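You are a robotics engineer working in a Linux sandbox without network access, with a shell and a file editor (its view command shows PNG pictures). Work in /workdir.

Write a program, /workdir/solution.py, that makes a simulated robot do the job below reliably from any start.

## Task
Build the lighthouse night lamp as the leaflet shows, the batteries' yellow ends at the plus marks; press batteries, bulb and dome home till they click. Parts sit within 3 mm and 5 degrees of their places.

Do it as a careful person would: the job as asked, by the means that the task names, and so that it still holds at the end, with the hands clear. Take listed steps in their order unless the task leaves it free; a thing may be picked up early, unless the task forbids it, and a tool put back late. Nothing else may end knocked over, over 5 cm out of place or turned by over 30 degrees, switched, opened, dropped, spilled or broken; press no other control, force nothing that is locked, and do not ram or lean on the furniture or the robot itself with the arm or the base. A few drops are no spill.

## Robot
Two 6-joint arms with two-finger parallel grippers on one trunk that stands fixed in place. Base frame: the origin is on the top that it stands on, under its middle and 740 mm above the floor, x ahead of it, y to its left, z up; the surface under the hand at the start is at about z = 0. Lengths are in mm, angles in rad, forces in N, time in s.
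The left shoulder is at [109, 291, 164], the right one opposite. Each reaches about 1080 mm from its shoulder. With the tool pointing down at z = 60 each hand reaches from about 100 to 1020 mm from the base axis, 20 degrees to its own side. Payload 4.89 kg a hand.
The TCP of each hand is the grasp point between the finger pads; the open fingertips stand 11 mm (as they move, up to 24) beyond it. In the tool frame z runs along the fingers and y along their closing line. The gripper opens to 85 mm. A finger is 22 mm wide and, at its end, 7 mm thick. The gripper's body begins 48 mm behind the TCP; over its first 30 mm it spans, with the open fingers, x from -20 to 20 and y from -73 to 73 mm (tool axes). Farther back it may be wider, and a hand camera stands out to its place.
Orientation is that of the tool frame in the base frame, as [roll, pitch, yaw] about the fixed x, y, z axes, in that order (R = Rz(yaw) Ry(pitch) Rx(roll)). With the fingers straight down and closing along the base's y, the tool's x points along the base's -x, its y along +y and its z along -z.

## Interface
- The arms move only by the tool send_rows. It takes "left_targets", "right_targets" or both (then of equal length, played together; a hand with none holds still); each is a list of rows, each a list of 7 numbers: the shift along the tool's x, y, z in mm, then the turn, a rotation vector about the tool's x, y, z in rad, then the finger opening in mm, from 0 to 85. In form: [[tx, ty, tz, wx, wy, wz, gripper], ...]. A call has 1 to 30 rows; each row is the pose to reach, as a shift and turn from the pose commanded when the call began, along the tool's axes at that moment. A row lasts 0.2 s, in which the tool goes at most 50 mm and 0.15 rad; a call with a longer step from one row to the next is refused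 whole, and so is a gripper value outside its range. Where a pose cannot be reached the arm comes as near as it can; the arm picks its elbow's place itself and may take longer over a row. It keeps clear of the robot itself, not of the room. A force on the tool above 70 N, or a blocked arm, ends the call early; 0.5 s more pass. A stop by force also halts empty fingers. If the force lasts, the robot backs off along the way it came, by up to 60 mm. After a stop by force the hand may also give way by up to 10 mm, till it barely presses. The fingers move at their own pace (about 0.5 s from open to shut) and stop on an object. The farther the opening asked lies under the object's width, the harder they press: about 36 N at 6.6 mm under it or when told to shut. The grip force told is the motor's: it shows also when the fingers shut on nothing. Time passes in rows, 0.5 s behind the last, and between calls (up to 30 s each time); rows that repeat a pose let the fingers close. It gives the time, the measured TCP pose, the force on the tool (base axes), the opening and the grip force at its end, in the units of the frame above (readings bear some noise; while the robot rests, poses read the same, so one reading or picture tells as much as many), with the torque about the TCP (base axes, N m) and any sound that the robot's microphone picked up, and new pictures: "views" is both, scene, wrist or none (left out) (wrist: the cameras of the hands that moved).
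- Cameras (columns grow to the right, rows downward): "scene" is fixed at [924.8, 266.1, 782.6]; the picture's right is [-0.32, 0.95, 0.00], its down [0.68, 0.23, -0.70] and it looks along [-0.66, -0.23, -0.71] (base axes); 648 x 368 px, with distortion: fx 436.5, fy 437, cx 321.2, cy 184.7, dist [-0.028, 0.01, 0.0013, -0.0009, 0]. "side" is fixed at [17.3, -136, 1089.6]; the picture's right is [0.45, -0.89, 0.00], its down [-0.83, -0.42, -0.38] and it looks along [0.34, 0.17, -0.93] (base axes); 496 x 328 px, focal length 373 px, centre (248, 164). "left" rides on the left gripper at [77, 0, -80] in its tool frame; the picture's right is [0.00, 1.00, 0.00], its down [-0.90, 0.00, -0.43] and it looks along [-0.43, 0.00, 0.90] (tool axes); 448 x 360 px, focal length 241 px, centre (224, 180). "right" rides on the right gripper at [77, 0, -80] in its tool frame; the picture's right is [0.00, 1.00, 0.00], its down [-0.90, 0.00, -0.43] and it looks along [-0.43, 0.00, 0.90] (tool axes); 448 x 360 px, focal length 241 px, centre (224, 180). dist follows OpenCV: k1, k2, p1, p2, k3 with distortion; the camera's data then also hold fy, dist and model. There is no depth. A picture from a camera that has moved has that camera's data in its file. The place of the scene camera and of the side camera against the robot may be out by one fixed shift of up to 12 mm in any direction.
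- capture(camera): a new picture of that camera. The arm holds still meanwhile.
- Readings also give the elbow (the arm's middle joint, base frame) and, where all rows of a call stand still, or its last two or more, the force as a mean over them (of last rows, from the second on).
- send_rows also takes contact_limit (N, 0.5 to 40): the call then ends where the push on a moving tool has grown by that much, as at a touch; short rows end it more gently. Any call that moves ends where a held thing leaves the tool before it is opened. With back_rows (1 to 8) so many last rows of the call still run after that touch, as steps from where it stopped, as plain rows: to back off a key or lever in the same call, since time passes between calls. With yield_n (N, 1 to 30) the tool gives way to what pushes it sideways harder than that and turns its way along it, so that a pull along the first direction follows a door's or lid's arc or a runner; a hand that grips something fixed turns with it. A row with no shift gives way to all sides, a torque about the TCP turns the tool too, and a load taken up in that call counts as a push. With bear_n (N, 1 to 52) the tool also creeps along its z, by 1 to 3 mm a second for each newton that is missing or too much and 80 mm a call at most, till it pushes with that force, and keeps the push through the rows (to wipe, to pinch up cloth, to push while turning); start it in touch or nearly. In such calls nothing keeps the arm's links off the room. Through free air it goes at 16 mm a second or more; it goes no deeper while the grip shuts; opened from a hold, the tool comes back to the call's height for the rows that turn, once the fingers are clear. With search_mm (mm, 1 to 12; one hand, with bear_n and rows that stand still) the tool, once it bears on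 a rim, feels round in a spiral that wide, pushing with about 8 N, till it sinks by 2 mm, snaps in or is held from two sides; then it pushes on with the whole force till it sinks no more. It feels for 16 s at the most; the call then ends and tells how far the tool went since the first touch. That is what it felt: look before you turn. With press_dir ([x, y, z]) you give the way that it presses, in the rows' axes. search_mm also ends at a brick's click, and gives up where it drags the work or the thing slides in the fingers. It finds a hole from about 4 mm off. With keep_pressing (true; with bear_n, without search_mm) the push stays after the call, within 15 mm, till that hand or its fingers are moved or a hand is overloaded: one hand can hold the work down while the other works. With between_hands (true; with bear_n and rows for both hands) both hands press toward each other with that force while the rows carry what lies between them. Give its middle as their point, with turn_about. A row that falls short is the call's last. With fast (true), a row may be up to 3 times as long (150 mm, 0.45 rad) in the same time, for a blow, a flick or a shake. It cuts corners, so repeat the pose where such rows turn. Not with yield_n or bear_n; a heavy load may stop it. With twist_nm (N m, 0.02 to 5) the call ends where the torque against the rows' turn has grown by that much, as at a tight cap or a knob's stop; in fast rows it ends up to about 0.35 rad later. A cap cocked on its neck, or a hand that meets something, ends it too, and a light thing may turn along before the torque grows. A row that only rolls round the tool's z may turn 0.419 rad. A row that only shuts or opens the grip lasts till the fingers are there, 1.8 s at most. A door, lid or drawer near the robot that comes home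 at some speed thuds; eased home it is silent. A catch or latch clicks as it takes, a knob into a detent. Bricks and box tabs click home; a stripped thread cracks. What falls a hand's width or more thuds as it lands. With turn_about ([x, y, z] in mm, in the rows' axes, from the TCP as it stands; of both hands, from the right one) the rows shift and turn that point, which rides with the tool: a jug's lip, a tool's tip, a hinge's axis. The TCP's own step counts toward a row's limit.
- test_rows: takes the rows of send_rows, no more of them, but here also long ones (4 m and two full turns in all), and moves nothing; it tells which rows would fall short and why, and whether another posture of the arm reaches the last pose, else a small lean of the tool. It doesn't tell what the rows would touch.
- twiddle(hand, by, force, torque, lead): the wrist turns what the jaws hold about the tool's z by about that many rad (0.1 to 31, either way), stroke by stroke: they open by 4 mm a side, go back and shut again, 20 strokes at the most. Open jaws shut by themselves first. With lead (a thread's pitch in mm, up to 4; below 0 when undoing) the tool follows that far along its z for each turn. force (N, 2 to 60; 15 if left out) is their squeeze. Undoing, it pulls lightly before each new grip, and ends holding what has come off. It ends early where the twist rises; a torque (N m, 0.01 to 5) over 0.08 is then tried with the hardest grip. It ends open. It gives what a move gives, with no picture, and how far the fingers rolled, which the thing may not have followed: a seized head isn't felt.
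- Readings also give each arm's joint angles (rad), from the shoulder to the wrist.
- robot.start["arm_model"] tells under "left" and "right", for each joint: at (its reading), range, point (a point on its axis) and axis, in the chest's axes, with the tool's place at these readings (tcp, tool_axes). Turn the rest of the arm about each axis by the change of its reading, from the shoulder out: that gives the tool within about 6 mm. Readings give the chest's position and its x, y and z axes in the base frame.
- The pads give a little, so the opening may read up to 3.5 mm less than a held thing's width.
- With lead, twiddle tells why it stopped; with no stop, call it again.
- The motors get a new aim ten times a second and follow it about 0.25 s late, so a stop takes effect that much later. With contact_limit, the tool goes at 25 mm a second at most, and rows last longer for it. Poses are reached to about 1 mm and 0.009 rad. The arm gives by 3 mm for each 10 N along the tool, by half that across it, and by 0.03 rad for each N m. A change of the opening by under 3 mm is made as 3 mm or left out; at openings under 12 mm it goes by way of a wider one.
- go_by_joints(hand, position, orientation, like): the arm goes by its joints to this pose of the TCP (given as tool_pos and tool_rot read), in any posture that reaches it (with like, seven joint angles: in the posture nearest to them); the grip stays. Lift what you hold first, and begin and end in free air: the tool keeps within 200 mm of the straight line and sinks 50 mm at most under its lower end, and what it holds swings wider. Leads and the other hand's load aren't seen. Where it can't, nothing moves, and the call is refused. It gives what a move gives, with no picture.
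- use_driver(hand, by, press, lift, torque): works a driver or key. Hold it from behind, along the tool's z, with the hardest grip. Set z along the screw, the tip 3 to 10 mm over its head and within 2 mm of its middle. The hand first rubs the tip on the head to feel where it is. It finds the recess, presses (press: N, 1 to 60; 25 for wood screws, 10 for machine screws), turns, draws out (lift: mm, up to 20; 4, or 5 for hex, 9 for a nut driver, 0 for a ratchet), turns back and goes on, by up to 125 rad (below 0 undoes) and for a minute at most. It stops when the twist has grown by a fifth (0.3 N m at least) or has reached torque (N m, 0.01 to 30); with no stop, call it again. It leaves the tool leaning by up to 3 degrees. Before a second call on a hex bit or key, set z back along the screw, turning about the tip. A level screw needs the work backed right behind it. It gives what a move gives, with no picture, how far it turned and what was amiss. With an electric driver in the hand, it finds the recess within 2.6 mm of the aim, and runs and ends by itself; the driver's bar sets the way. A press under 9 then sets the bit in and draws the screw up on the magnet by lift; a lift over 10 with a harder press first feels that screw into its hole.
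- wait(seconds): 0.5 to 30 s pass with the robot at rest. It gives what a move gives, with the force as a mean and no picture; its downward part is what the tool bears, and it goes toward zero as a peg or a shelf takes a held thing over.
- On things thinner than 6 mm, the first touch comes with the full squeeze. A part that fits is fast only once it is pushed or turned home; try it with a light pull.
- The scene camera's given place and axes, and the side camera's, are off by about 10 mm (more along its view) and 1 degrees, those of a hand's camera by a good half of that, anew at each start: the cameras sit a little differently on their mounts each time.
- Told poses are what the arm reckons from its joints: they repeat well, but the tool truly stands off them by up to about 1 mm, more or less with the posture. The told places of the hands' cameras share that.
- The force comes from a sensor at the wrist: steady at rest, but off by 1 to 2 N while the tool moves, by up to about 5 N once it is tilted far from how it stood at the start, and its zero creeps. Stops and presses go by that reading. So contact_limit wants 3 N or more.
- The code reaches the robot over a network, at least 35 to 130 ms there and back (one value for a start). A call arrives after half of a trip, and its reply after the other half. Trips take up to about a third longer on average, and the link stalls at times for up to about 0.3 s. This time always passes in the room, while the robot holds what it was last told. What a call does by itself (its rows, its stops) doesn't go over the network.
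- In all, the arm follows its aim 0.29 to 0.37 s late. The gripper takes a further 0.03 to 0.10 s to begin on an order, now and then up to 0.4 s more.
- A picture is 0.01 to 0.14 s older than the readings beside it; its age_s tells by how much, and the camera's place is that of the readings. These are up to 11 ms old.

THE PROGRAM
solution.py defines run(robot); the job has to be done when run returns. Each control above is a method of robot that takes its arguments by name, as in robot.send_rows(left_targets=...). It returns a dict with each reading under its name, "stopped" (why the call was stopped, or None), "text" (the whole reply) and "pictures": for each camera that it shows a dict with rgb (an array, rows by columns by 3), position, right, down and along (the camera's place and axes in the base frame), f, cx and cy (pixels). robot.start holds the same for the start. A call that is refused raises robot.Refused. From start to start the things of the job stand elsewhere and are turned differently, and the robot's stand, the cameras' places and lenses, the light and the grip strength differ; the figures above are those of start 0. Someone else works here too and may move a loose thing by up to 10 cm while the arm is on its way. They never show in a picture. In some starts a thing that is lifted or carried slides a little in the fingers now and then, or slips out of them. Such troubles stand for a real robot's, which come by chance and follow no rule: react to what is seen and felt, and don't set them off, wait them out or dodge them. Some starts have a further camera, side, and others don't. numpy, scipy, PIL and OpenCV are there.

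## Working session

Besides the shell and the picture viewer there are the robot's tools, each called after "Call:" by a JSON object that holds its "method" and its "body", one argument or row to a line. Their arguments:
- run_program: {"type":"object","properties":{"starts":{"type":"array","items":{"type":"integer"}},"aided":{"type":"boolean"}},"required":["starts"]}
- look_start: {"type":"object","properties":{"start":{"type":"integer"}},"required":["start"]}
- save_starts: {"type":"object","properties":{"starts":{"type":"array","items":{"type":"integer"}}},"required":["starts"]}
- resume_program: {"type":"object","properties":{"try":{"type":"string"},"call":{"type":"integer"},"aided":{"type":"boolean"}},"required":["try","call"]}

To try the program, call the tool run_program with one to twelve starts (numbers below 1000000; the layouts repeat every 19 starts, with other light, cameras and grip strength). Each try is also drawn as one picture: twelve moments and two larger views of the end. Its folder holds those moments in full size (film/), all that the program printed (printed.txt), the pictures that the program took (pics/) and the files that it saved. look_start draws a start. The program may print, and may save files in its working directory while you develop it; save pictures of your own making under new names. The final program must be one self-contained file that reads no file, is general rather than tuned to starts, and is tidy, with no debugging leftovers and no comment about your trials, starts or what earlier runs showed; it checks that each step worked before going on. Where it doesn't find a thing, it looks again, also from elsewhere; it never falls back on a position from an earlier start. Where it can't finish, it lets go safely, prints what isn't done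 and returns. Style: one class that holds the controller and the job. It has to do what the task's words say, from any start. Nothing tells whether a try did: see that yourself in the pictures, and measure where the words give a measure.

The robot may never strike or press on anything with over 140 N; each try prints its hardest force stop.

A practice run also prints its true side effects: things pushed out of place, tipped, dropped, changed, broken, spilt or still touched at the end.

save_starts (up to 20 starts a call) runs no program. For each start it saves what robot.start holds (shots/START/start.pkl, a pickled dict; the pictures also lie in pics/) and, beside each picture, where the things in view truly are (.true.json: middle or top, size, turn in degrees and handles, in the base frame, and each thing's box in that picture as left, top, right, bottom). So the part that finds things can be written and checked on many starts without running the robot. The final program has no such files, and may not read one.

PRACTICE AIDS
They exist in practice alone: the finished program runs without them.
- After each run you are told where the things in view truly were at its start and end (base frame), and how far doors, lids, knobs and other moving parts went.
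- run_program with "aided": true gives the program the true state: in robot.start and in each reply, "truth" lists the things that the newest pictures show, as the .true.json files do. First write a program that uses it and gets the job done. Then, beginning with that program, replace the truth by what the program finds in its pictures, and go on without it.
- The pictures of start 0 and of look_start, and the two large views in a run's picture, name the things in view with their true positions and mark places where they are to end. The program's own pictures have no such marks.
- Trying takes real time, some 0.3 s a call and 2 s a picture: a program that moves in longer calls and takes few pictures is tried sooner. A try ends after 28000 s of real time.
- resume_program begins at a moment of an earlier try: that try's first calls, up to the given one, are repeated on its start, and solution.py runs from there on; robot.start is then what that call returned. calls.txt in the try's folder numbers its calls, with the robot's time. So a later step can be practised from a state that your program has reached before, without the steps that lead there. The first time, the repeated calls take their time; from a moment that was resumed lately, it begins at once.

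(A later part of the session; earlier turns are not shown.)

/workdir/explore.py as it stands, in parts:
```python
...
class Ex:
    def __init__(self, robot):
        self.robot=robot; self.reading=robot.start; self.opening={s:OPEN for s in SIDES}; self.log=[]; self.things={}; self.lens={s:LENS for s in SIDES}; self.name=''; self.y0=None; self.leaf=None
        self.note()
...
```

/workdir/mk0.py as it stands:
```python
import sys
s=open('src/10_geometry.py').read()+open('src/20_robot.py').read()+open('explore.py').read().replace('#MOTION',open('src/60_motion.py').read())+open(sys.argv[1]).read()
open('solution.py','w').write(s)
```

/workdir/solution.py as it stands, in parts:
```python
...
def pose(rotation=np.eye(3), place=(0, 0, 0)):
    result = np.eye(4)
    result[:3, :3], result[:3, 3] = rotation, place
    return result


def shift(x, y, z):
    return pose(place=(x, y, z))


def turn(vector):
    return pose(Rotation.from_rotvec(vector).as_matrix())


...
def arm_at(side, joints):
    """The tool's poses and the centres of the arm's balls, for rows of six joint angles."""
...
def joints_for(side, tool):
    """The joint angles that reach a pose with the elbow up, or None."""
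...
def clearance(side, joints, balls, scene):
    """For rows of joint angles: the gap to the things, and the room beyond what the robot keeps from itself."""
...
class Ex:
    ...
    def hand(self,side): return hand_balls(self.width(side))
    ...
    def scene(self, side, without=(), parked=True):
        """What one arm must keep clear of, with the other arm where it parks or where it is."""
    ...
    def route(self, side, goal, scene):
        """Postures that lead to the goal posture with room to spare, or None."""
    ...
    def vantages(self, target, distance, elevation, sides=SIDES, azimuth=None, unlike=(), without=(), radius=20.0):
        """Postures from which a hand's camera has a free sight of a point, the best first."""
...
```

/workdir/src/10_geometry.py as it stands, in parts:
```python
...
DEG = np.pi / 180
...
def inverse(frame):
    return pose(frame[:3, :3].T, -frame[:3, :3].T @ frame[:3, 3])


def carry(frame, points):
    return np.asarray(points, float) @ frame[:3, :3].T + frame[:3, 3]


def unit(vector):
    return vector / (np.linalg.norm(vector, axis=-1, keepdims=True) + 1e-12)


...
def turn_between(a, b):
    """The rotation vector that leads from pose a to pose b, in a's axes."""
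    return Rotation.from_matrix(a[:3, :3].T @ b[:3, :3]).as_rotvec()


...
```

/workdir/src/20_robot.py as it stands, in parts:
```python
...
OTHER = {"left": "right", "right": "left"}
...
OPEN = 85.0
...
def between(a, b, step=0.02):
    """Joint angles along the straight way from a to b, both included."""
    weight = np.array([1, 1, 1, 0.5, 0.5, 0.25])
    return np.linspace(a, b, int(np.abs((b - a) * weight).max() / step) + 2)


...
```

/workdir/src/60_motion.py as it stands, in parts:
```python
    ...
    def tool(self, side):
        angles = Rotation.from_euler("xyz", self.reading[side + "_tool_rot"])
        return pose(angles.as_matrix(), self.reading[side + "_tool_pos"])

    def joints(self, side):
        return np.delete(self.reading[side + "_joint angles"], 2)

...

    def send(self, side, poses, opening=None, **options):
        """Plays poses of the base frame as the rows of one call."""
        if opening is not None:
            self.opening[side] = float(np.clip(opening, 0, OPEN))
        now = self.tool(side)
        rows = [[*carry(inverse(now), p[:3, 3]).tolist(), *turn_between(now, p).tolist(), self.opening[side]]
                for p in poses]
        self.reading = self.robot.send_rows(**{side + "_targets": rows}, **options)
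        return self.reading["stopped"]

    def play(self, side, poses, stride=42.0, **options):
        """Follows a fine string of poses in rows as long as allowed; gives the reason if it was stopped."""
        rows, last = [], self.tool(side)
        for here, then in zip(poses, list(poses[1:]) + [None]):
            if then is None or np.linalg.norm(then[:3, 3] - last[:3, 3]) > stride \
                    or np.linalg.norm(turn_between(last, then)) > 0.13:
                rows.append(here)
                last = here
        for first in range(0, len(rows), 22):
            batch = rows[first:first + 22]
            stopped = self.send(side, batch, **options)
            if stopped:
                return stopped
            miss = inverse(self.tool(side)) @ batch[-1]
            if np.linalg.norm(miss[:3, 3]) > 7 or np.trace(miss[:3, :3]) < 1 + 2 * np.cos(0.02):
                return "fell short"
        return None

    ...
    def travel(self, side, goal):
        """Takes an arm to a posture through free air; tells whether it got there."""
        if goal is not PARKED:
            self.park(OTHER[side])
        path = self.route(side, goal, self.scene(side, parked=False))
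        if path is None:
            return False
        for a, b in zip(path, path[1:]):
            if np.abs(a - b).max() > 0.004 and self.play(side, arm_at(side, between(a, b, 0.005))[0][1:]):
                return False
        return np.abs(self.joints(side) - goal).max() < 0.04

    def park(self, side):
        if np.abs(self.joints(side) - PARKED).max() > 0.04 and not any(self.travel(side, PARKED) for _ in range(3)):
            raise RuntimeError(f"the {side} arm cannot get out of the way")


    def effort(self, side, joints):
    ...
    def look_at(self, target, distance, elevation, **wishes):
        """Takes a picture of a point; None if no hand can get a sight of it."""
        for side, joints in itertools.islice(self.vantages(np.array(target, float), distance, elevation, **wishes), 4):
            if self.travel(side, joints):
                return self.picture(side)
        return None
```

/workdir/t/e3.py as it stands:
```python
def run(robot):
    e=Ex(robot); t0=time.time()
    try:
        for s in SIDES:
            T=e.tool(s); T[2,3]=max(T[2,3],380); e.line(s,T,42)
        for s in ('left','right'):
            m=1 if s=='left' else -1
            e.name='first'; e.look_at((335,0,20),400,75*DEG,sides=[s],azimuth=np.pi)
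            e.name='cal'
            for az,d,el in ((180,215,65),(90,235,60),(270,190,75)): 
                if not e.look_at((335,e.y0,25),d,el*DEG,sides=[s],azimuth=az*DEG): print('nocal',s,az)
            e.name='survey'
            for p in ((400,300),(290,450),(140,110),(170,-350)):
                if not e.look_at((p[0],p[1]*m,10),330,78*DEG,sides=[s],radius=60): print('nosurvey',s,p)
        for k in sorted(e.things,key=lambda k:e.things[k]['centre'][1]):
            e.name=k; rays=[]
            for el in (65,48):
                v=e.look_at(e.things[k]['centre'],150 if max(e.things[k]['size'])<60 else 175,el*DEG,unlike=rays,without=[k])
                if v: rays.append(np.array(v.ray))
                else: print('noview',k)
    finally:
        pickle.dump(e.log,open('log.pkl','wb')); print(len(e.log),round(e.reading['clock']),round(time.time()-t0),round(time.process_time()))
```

View /workdir/v/a.png

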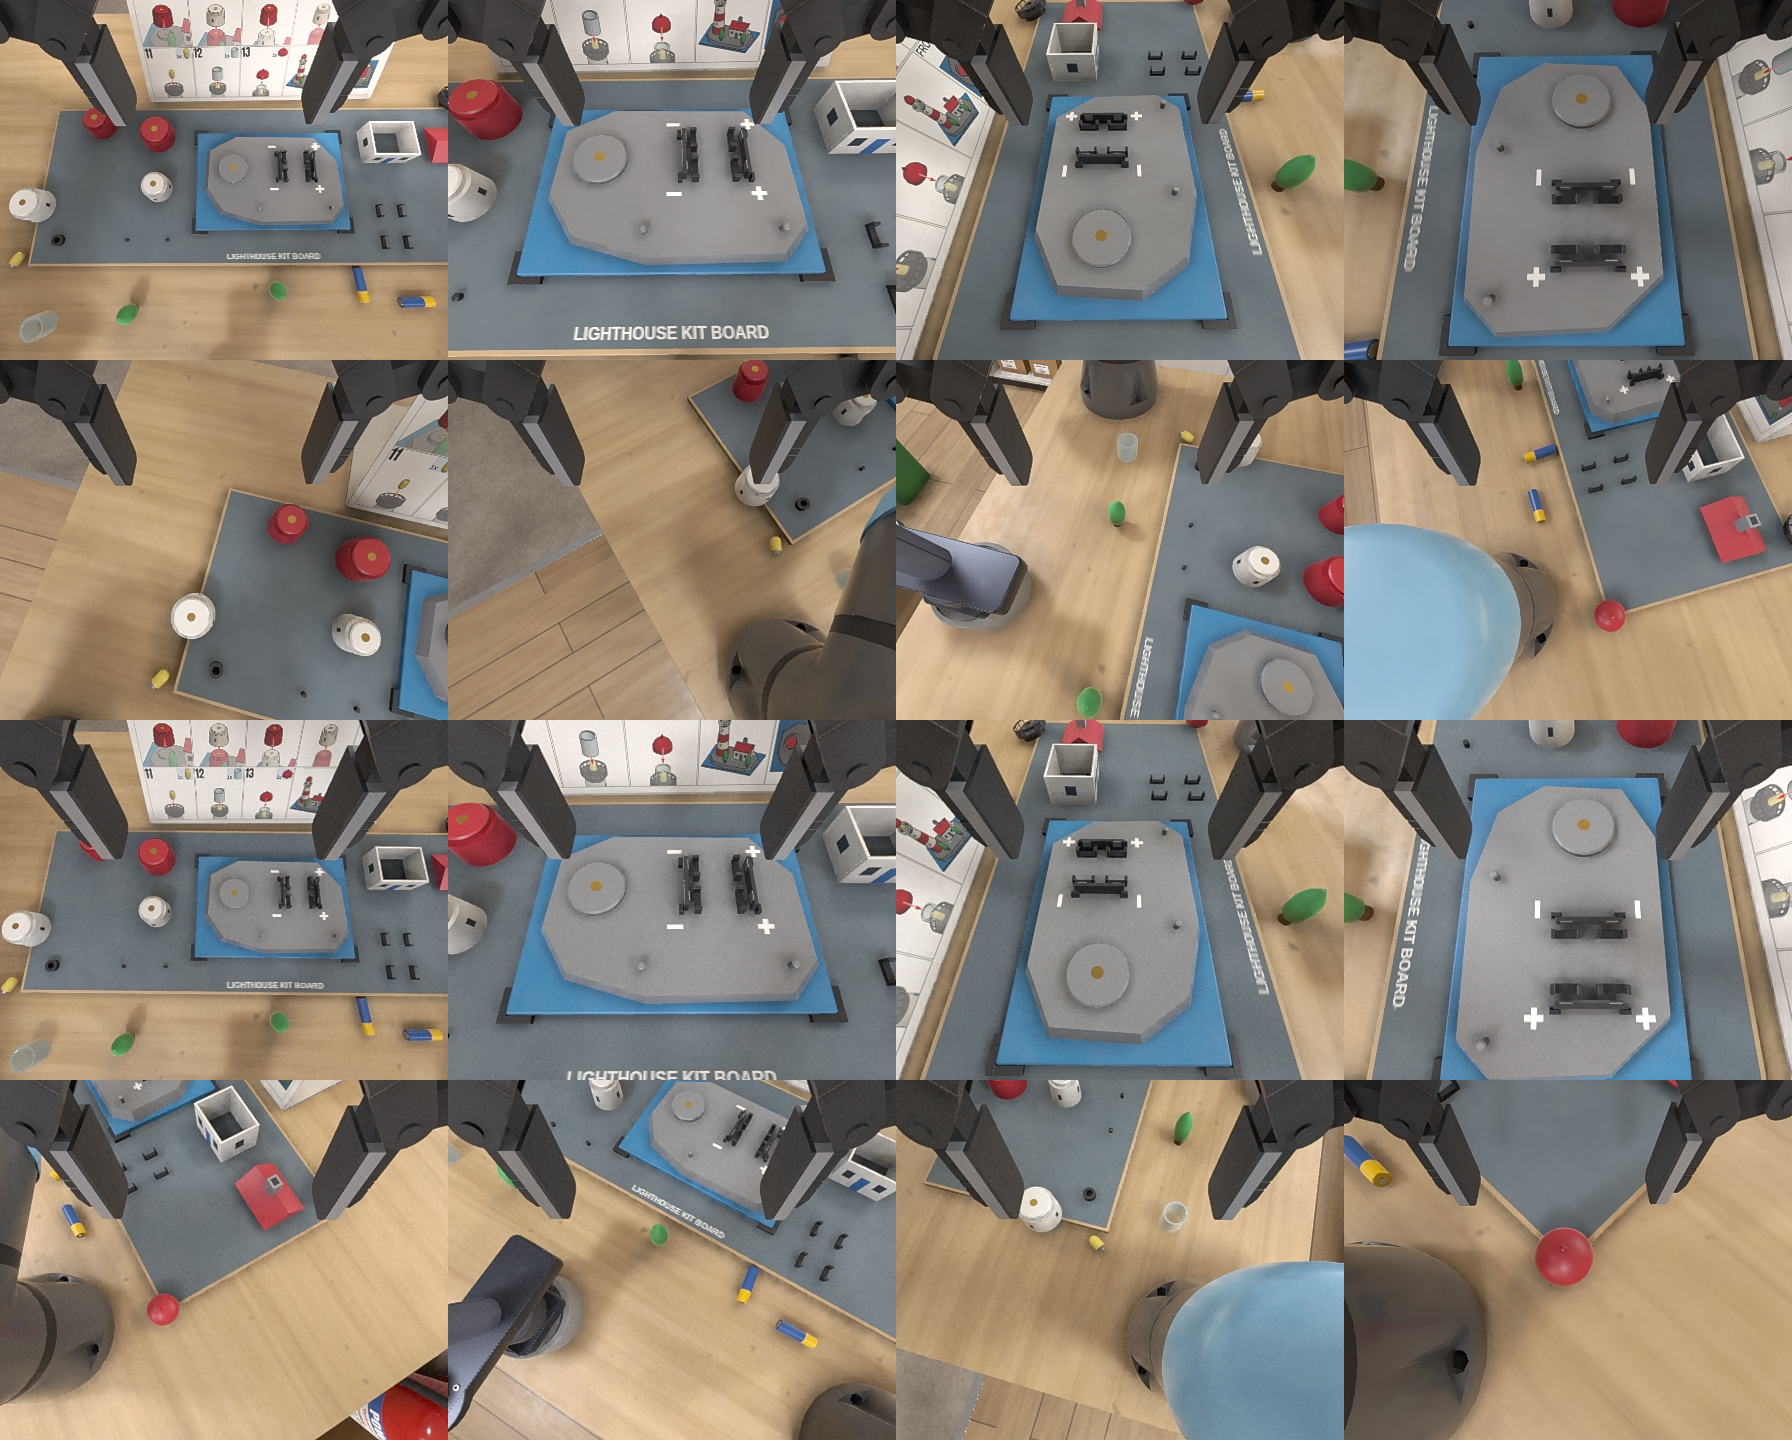

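```bash
cd /workdir && cat runs/009_start2/calls.txt | awk '{printf "%s | ",$0}' | cut -c1-2600; echo; cat > mock.py <<'E'
import numpy as np,pickle
from scipy.spatial.transform import Rotation
class Refused(Exception): pass
class Mock:
    Refused=Refused
    def __init__(self,S,reading):
        self.S=S; self.start=dict(reading); self.r=dict(reading); self.calls=0; self.rows=0
    def send_rows(self,left_targets=None,right_targets=None,**k):
        S=self.S; r=dict(self.r); self.calls+=1
        for side,rows in (('left',left_targets),('right',right_targets)):
            if rows is None: continue
            T=S.pose(Rotation.from_euler('xyz',r[side+'_tool_rot']).as_matrix(),r[side+'_tool_pos'])
            last=np.zeros(6)
            for row in rows:
                d=np.array(row[:6])-last; last=np.array(row[:6])
                assert np.linalg.norm(d[:3])<=50 and (Rotation.from_rotvec(last[3:]-d[3:]).inv()*Rotation.from_rotvec(last[3:])).magnitude()<=.15,(d,)
            assert len(rows)<=30
            self.rows+=len(rows); r['clock']+=.2*len(rows)+.5
            N=T@S.shift(*row[:3])@S.turn(row[3:6]); q=S.joints_for(side,N)
            if q is None: print('mock: no IK',np.round(N[:3,3])); continue
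            r[side+'_tool_pos']=N[:3,3].tolist(); r[side+'_tool_rot']=Rotation.from_matrix(N[:3,:3]).as_euler('xyz').tolist()
            r[side+'_joint angles']=np.insert(q,2,0).tolist(); r[side+'_gripper_width']=row[6]
        r['stopped']=None; self.r=r; return r
E
cat > tmp.py <<'E'
from mock import *
import solution as S
L=pickle.load(open('runs/009_start2/log.pkl','rb'))
e=S.Ex(Mock(S,L[20]['read'])); e.things=L[20]['things']; e.y0=-80
print({k:t['centre'].tolist() for k,t in e.things.items() if 'batt' in k[0]})
k=('lamp battery',1)
for i,(s,q) in zip(range(5),e.vantages(e.things[k]['centre'],150,65*S.DEG,without=[k])): print(s,np.round(q,2),e.route(s,q,e.scene(s,parked=False)) is not None)
e=S.Ex(Mock(S,L[11]['read'])); e.things=L[11]['things']; e.y0=-80
for i,(s,q) in zip(range(5),e.vantages(np.array([400,-300,10.]),330,78*S.DEG,sides=['right'],radius=60)): print(s,np.round(q,2),e.route(s,q,e.scene(s,parked=False)) is not None)
E
python3 tmp.py
```

```text
1 1.4 s send_rows | 2 2.9 s send_rows | 3 6.9 s send_rows | 4 9.2 s send_rows | 5 10.0 s send_rows | 6 11.8 s send_rows | 7 12.6 s send_rows | 8 16.1 s send_rows | 9 17.0 s send_rows | 10 22.1 s send_rows | 11 23.8 s send_rows | 12 24.7 s send_rows | 13 27.8 s send_rows | 14 28.7 s send_rows | 15 30.8 s send_rows | 16 31.6 s send_rows | 17 36.3 s send_rows | 18 37.1 s send_rows | 19 40.0 s send_rows | 20 40.9 s send_rows | 21 43.3 s send_rows | 22 47.3 s send_rows | 23 49.2 s send_rows | 24 52.3 s send_rows | 25 53.2 s send_rows | 26 54.9 s send_rows | 27 55.7 s send_rows | 28 59.3 s send_rows | 29 60.2 s send_rows | 30 65.3 s send_rows | 31 67.0 s send_rows | 32 67.8 s send_rows | 33 71.3 s send_rows | 34 72.2 s send_rows | 35 75.1 s send_rows | 36 76.0 s send_rows | 37 79.9 s send_rows | 38 80.7 s send_rows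 | 39 83.2 s send_rows | 40 87.1 s send_rows | 41 88.9 s send_rows | 42 91.3 s send_rows | 43 95.6 s send_rows | 44 97.0 s send_rows | 45 98.1 s send_rows | 46 99.0 s send_rows | 47 100.1 s send_rows | 48 105.2 s send_rows | 49 106.9 s send_rows | 50 108.0 s send_rows | 51 108.8 s send_rows | 52 111.6 s send_rows | 53 112.6 s send_rows | 54 113.5 s send_rows | 55 114.7 s send_rows | 56 119.8 s send_rows | 57 120.8 s send_rows | 58 121.7 s send_rows | 59 123.4 s send_rows | 60 124.3 s send_rows | 61 127.6 s send_rows | 62 128.5 s send_rows | 63 129.4 s send_rows | 64 131.3 s send_rows | 65 134.4 s send_rows | 66 135.7 s send_rows | 67 137.5 s send_rows | 68 139.8 s send_rows | 69 140.8 s send_rows | 70 141.8 s send_rows | 71 142.7 s send_rows | 72 143.5 s send_rows | 73 144.4 s send_rows | 74 147.2 s send_rows | 75 148.0 s send_rows | 76 151.6 s send_rows | 77 152.4 s send_rows | 78 153.4 s send_rows | 79 155.3 s send_rows | 80 156.1 s send_rows | 81 159.7 s send_rows | 82 160.6 s send_rows | 83 162.3 s send_rows | 84 163.2 s send_rows | 85 166.8 s send_rows | 86 167.6 s send_rows | 87 168.8 s send_rows | 88 171.3 s send_rows | 89 172.1 s send_rows | 90 175.7 s send_rows | 91 176.5 s send_rows | 92 178.1 s send_rows | 93 179.0 s send_rows | 94 182.6 s send_rows | 95 183.4 s send_rows | 96 186.0 s send_rows | 97 186.9 s send_rows | 98 190.4 s send_rows | 99 191.3 s send_rows | 100 194.7 s send_rows | 101 195.6 s send_rows | 102 198.9 s send_rows | 103 199.8 s send_rows | 104 204.8 s send_rows | 105 205.6 s send_rows | 106 206.8 s send_rows | 107 211.9 s send_rows | 108 213.5 s send_rows | 109 214.6 s send_rows | 110 215.4 s send_rows | 111 218.4 s send_rows | 112 219.3 s send_rows | 113 222.8 s send_rows | 114 223.7 s send_rows | 115 225.4 s send_rows 

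{('lamp battery', 0): [166.0, -213.0, 7.0], ('lamp battery', 1): [142.0, -294.0, 7.0]}
left [ 1.27  0.7   1.36  2.05  1.57 -0.04] True
left [ 1.29  0.68  1.4   2.08  1.58 -1.59] True
left [ 1.28  0.65  1.45  2.11  1.57 -2.65] True
left [1.25 0.68 1.39 2.07 1.57 0.99] True
left [ 1.27  0.64  1.46  2.11  1.57 -2.92] True
```

```bash
cd /workdir && cat > tmp.py <<'E'
from mock import *
import solution as S
L=pickle.load(open('runs/009_start2/log.pkl','rb'))
for i in range(17,26): print(i,L[i]['name'],L[i]['read']['clock'],np.round(L[i]['read']['left_joint angles'],2),np.round(L[i]['read']['left_tool_pos']))
e=S.Ex(Mock(S,L[20]['read'])); e.things=L[20]['things']; e.y0=-80
k=('lamp battery',1)
print(e.things[k], e.things[('house roof',0)])
for i,(s,q) in zip(range(4),e.vantages(e.things[k]['centre'],150,65*S.DEG,without=[k])): print(s,np.round(q,2),np.round(S.arm_at(s,q)[0][0][:3,3]),S.clearance(s,q,e.hand(s),e.scene(s)))
print(np.round(L[20]['read']['right_joint angles'],2), L[20]['read']['right_elbow'])
L=pickle.load(open('runs/009_start11/log.pkl','rb'))
for i in range(36,43): print(i,L[i]['name'],L[i]['cam'],L[i]['read']['clock'])
E
python3 tmp.py; tail -22 runs/009_start11/calls.txt | awk '{printf "%s %s | ",$1,$2}'
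```

```text
17 ('lantern gallery', 0) 113.5 [ 1.02  1.24  0.    0.36  1.76  1.72 -2.4 ] [ 462. -423.   68.]
18 ('lantern gallery', 0) 121.7 [0.98 1.15 0.   0.57 2.01 1.63 0.18] [ 483. -428.   74.]
19 ('house roof', 0) 124.3 [1.03 1.15 0.   0.39 1.52 1.57 0.77] [ 397. -401.  110.]
20 ('house roof', 0) 128.5 [ 0.95  0.89  0.    0.97  2.05  1.35 -0.86] [ 400. -381.  107.]
21 ('keeper house', 0) 148.0 [ 0.96  0.76  0.    1.13  1.89  1.58 -1.66] [ 392. -281.  107.]
22 ('keeper house', 0) 152.4 [ 0.94  0.61  0.    1.51  2.41  1.54 -0.1 ] [ 385. -262.  104.]
23 ('lamp battery', 0) 156.1 [1.18 0.54 0.   1.64 2.17 1.57 0.39] [ 176. -222.   62.]
24 ('lamp battery', 0) 160.6 [ 1.08  0.47  0.    1.82  2.37  1.3  -1.26] [ 168. -211.   64.]
25 ('poplar tree', 1) 163.2 [ 1.12  0.25  0.    2.02  2.26  1.57 -0.71] [158. -92.  83.]
{'name': 'lamp battery', 'centre': array([ 142., -294.,    7.]), 'size': [50.0, 14.0, 14.0], 'yaw': -88.0, 'tilt': 31, 'foot_top_z': [-2.0, 17.0]} {'name': 'house roof', 'centre': array([ 340., -368.,   32.]), 'size': [80.0, 65.0, 46.0], 'yaw': -89.0, 'tilt': 0, 'foot_top_z': [9.0, 55.0]}
left [ 1.27  0.7   1.36  2.05  1.57 -0.04] [ 145. -307.   62.] [[42.4617682   7.38360339]]
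left [ 1.29  0.68  1.4   2.08  1.58 -1.59] [ 129. -297.   62.] [[51.44187866  2.27840255]]
left [ 1.28  0.65  1.45  2.11  1.57 -2.65] [ 133. -285.   62.] [[38.11748478  3.72174534]]
left [1.25 0.68 1.39 2.07 1.57 0.99] [ 155. -297.   62.] [[39.31569585  8.22122606]]
[ 1.35 -0.3   0.    1.1   0.8   1.57  0.8 ] [25.9, -541.2, 570.0]
36 ('second narrowest tower ring', 0) right 196.2
37 ('second narrowest tower ring', 0) right 200.6
38 ('second widest tower ring', 0) right 205.0
39 ('second widest tower ring', 0) right 209.9
40 ('lantern tube', 0) right 214.7
41 ('poplar tree', 0) right 222.6
42 ('poplar tree', 0) right 226.9
87 187.7 | 88 191.3 | 89 192.2 | 90 195.2 | 91 196.2 | 92 199.6 | 93 200.6 | 94 204.1 | 95 205.0 | 96 209.0 | 97 209.9 | 98 211.2 | 99 213.8 | 100 214.7 | 101 216.3 | 102 217.3 | 103 218.2 | 104 219.2 | 105 221.6 | 106 222.6 | 107 226.0 | 108 226.9 | 
```

```bash
cd /workdir && python3 - <<'E'
s=open('src/60_motion.py').read()
a=s.index('    def send('); b=s.index('    def play(')
s=s[:a]+'''    def rows(self, side, poses):
        """Poses of the base frame as rows; the turns run on past a half turn."""
        now, rows, last = self.tool(side), [], np.zeros(3)
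        for goal in poses:
            spin = turn_between(now, goal)
            last = min(spin, spin - 2 * np.pi * unit(spin), key=lambda v: np.linalg.norm(v - last))
            rows.append([*carry(inverse(now), goal[:3, 3]).tolist(), *last.tolist(), self.opening[side]])
        return {side + "_targets": rows}

    def send(self, side, poses, opening=None, **options):
        """Plays poses as the rows of one call; gives the reason if it was stopped."""
        if opening is not None:
            self.opening[side] = float(np.clip(opening, 0, OPEN))
        self.reading = self.robot.send_rows(**self.rows(side, poses), **options)
        return self.reading["stopped"]

    def in_reach(self, side, poses):
        """Asks the robot whether it would follow these poses."""
        try:
            answer = self.robot.test_rows(**self.rows(side, poses))["text"]
        except self.robot.Refused as e:
            print('REFUSED', e) #DEV
            return True
        if "fall short" in answer: print('SHORT', side, answer[:260], np.round(joints_for(side,poses[-1]),2).tolist()) #DEV
        return "fall short" not in answer

'''+s[b:]
s=s.replace('''        if path is None:
            return False
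        for a, b in zip(path, path[1:]):
            if np.abs(a - b).max() > 0.004 and self.play(side, arm_at(side, between(a, b, 0.005))[0][1:]):
                return False
''','''        if path is None:
            return False
        legs = [between(a, b, 0.005) for a, b in zip(path, path[1:]) if np.abs(a - b).max() > 0.004]
        if legs and clearance(side, np.vstack(legs)[::12], self.hand(side), scene)[:, 1].min() < 25:
            marks = np.vstack([leg[np.linspace(0, len(leg) - 1, 28 // len(legs) + 1).astype(int)[1:]] for leg in legs])
            if not self.in_reach(side, arm_at(side, marks)[0]):
                self.shorts.append((side, marks, self.joints(OTHER[side]))) #DEV
                return False
        for leg in legs:
            why = self.play(side, arm_at(side, leg)[0][1:]) #DEV
            if why: print('PLAY', why, self.reading['text'][-300:]); return False #DEV
''')
s=s.replace("path = self.route(side, goal, self.scene(side, parked=False))","scene = self.scene(side, parked=False)\n        path = self.route(side, goal, scene)")
open('src/60_motion.py','w').write(s)
s=open('explore.py').read().replace("self.leaf=None","self.leaf=None; self.shorts=[]")
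open('explore.py','w').write(s)
s=open('t/e3.py').read().replace("radius=60)","radius=50,without=list(e.things))").replace("((400,300),(290,450),(140,110),(170,-350))","((390,370),(170,170),(230,-380))").replace("pickle.dump(e.log,open('log.pkl','wb'));","pickle.dump(e.log,open('log.pkl','wb')); pickle.dump(e.shorts,open('shorts.pkl','wb'));")
s=s.replace("e.look_at((335,0,20),400,75*DEG,sides=[s],azimuth=np.pi)","e.look_at((300,0,20),400,75*DEG,sides=[s],azimuth=np.pi if s=='left' else np.pi/2,without=list(e.things))")
open('t/e3.py','w').write(s)
E
python3 mk0.py t/e3.py && python3 -c "import solution"
```

```text
(no output)
```

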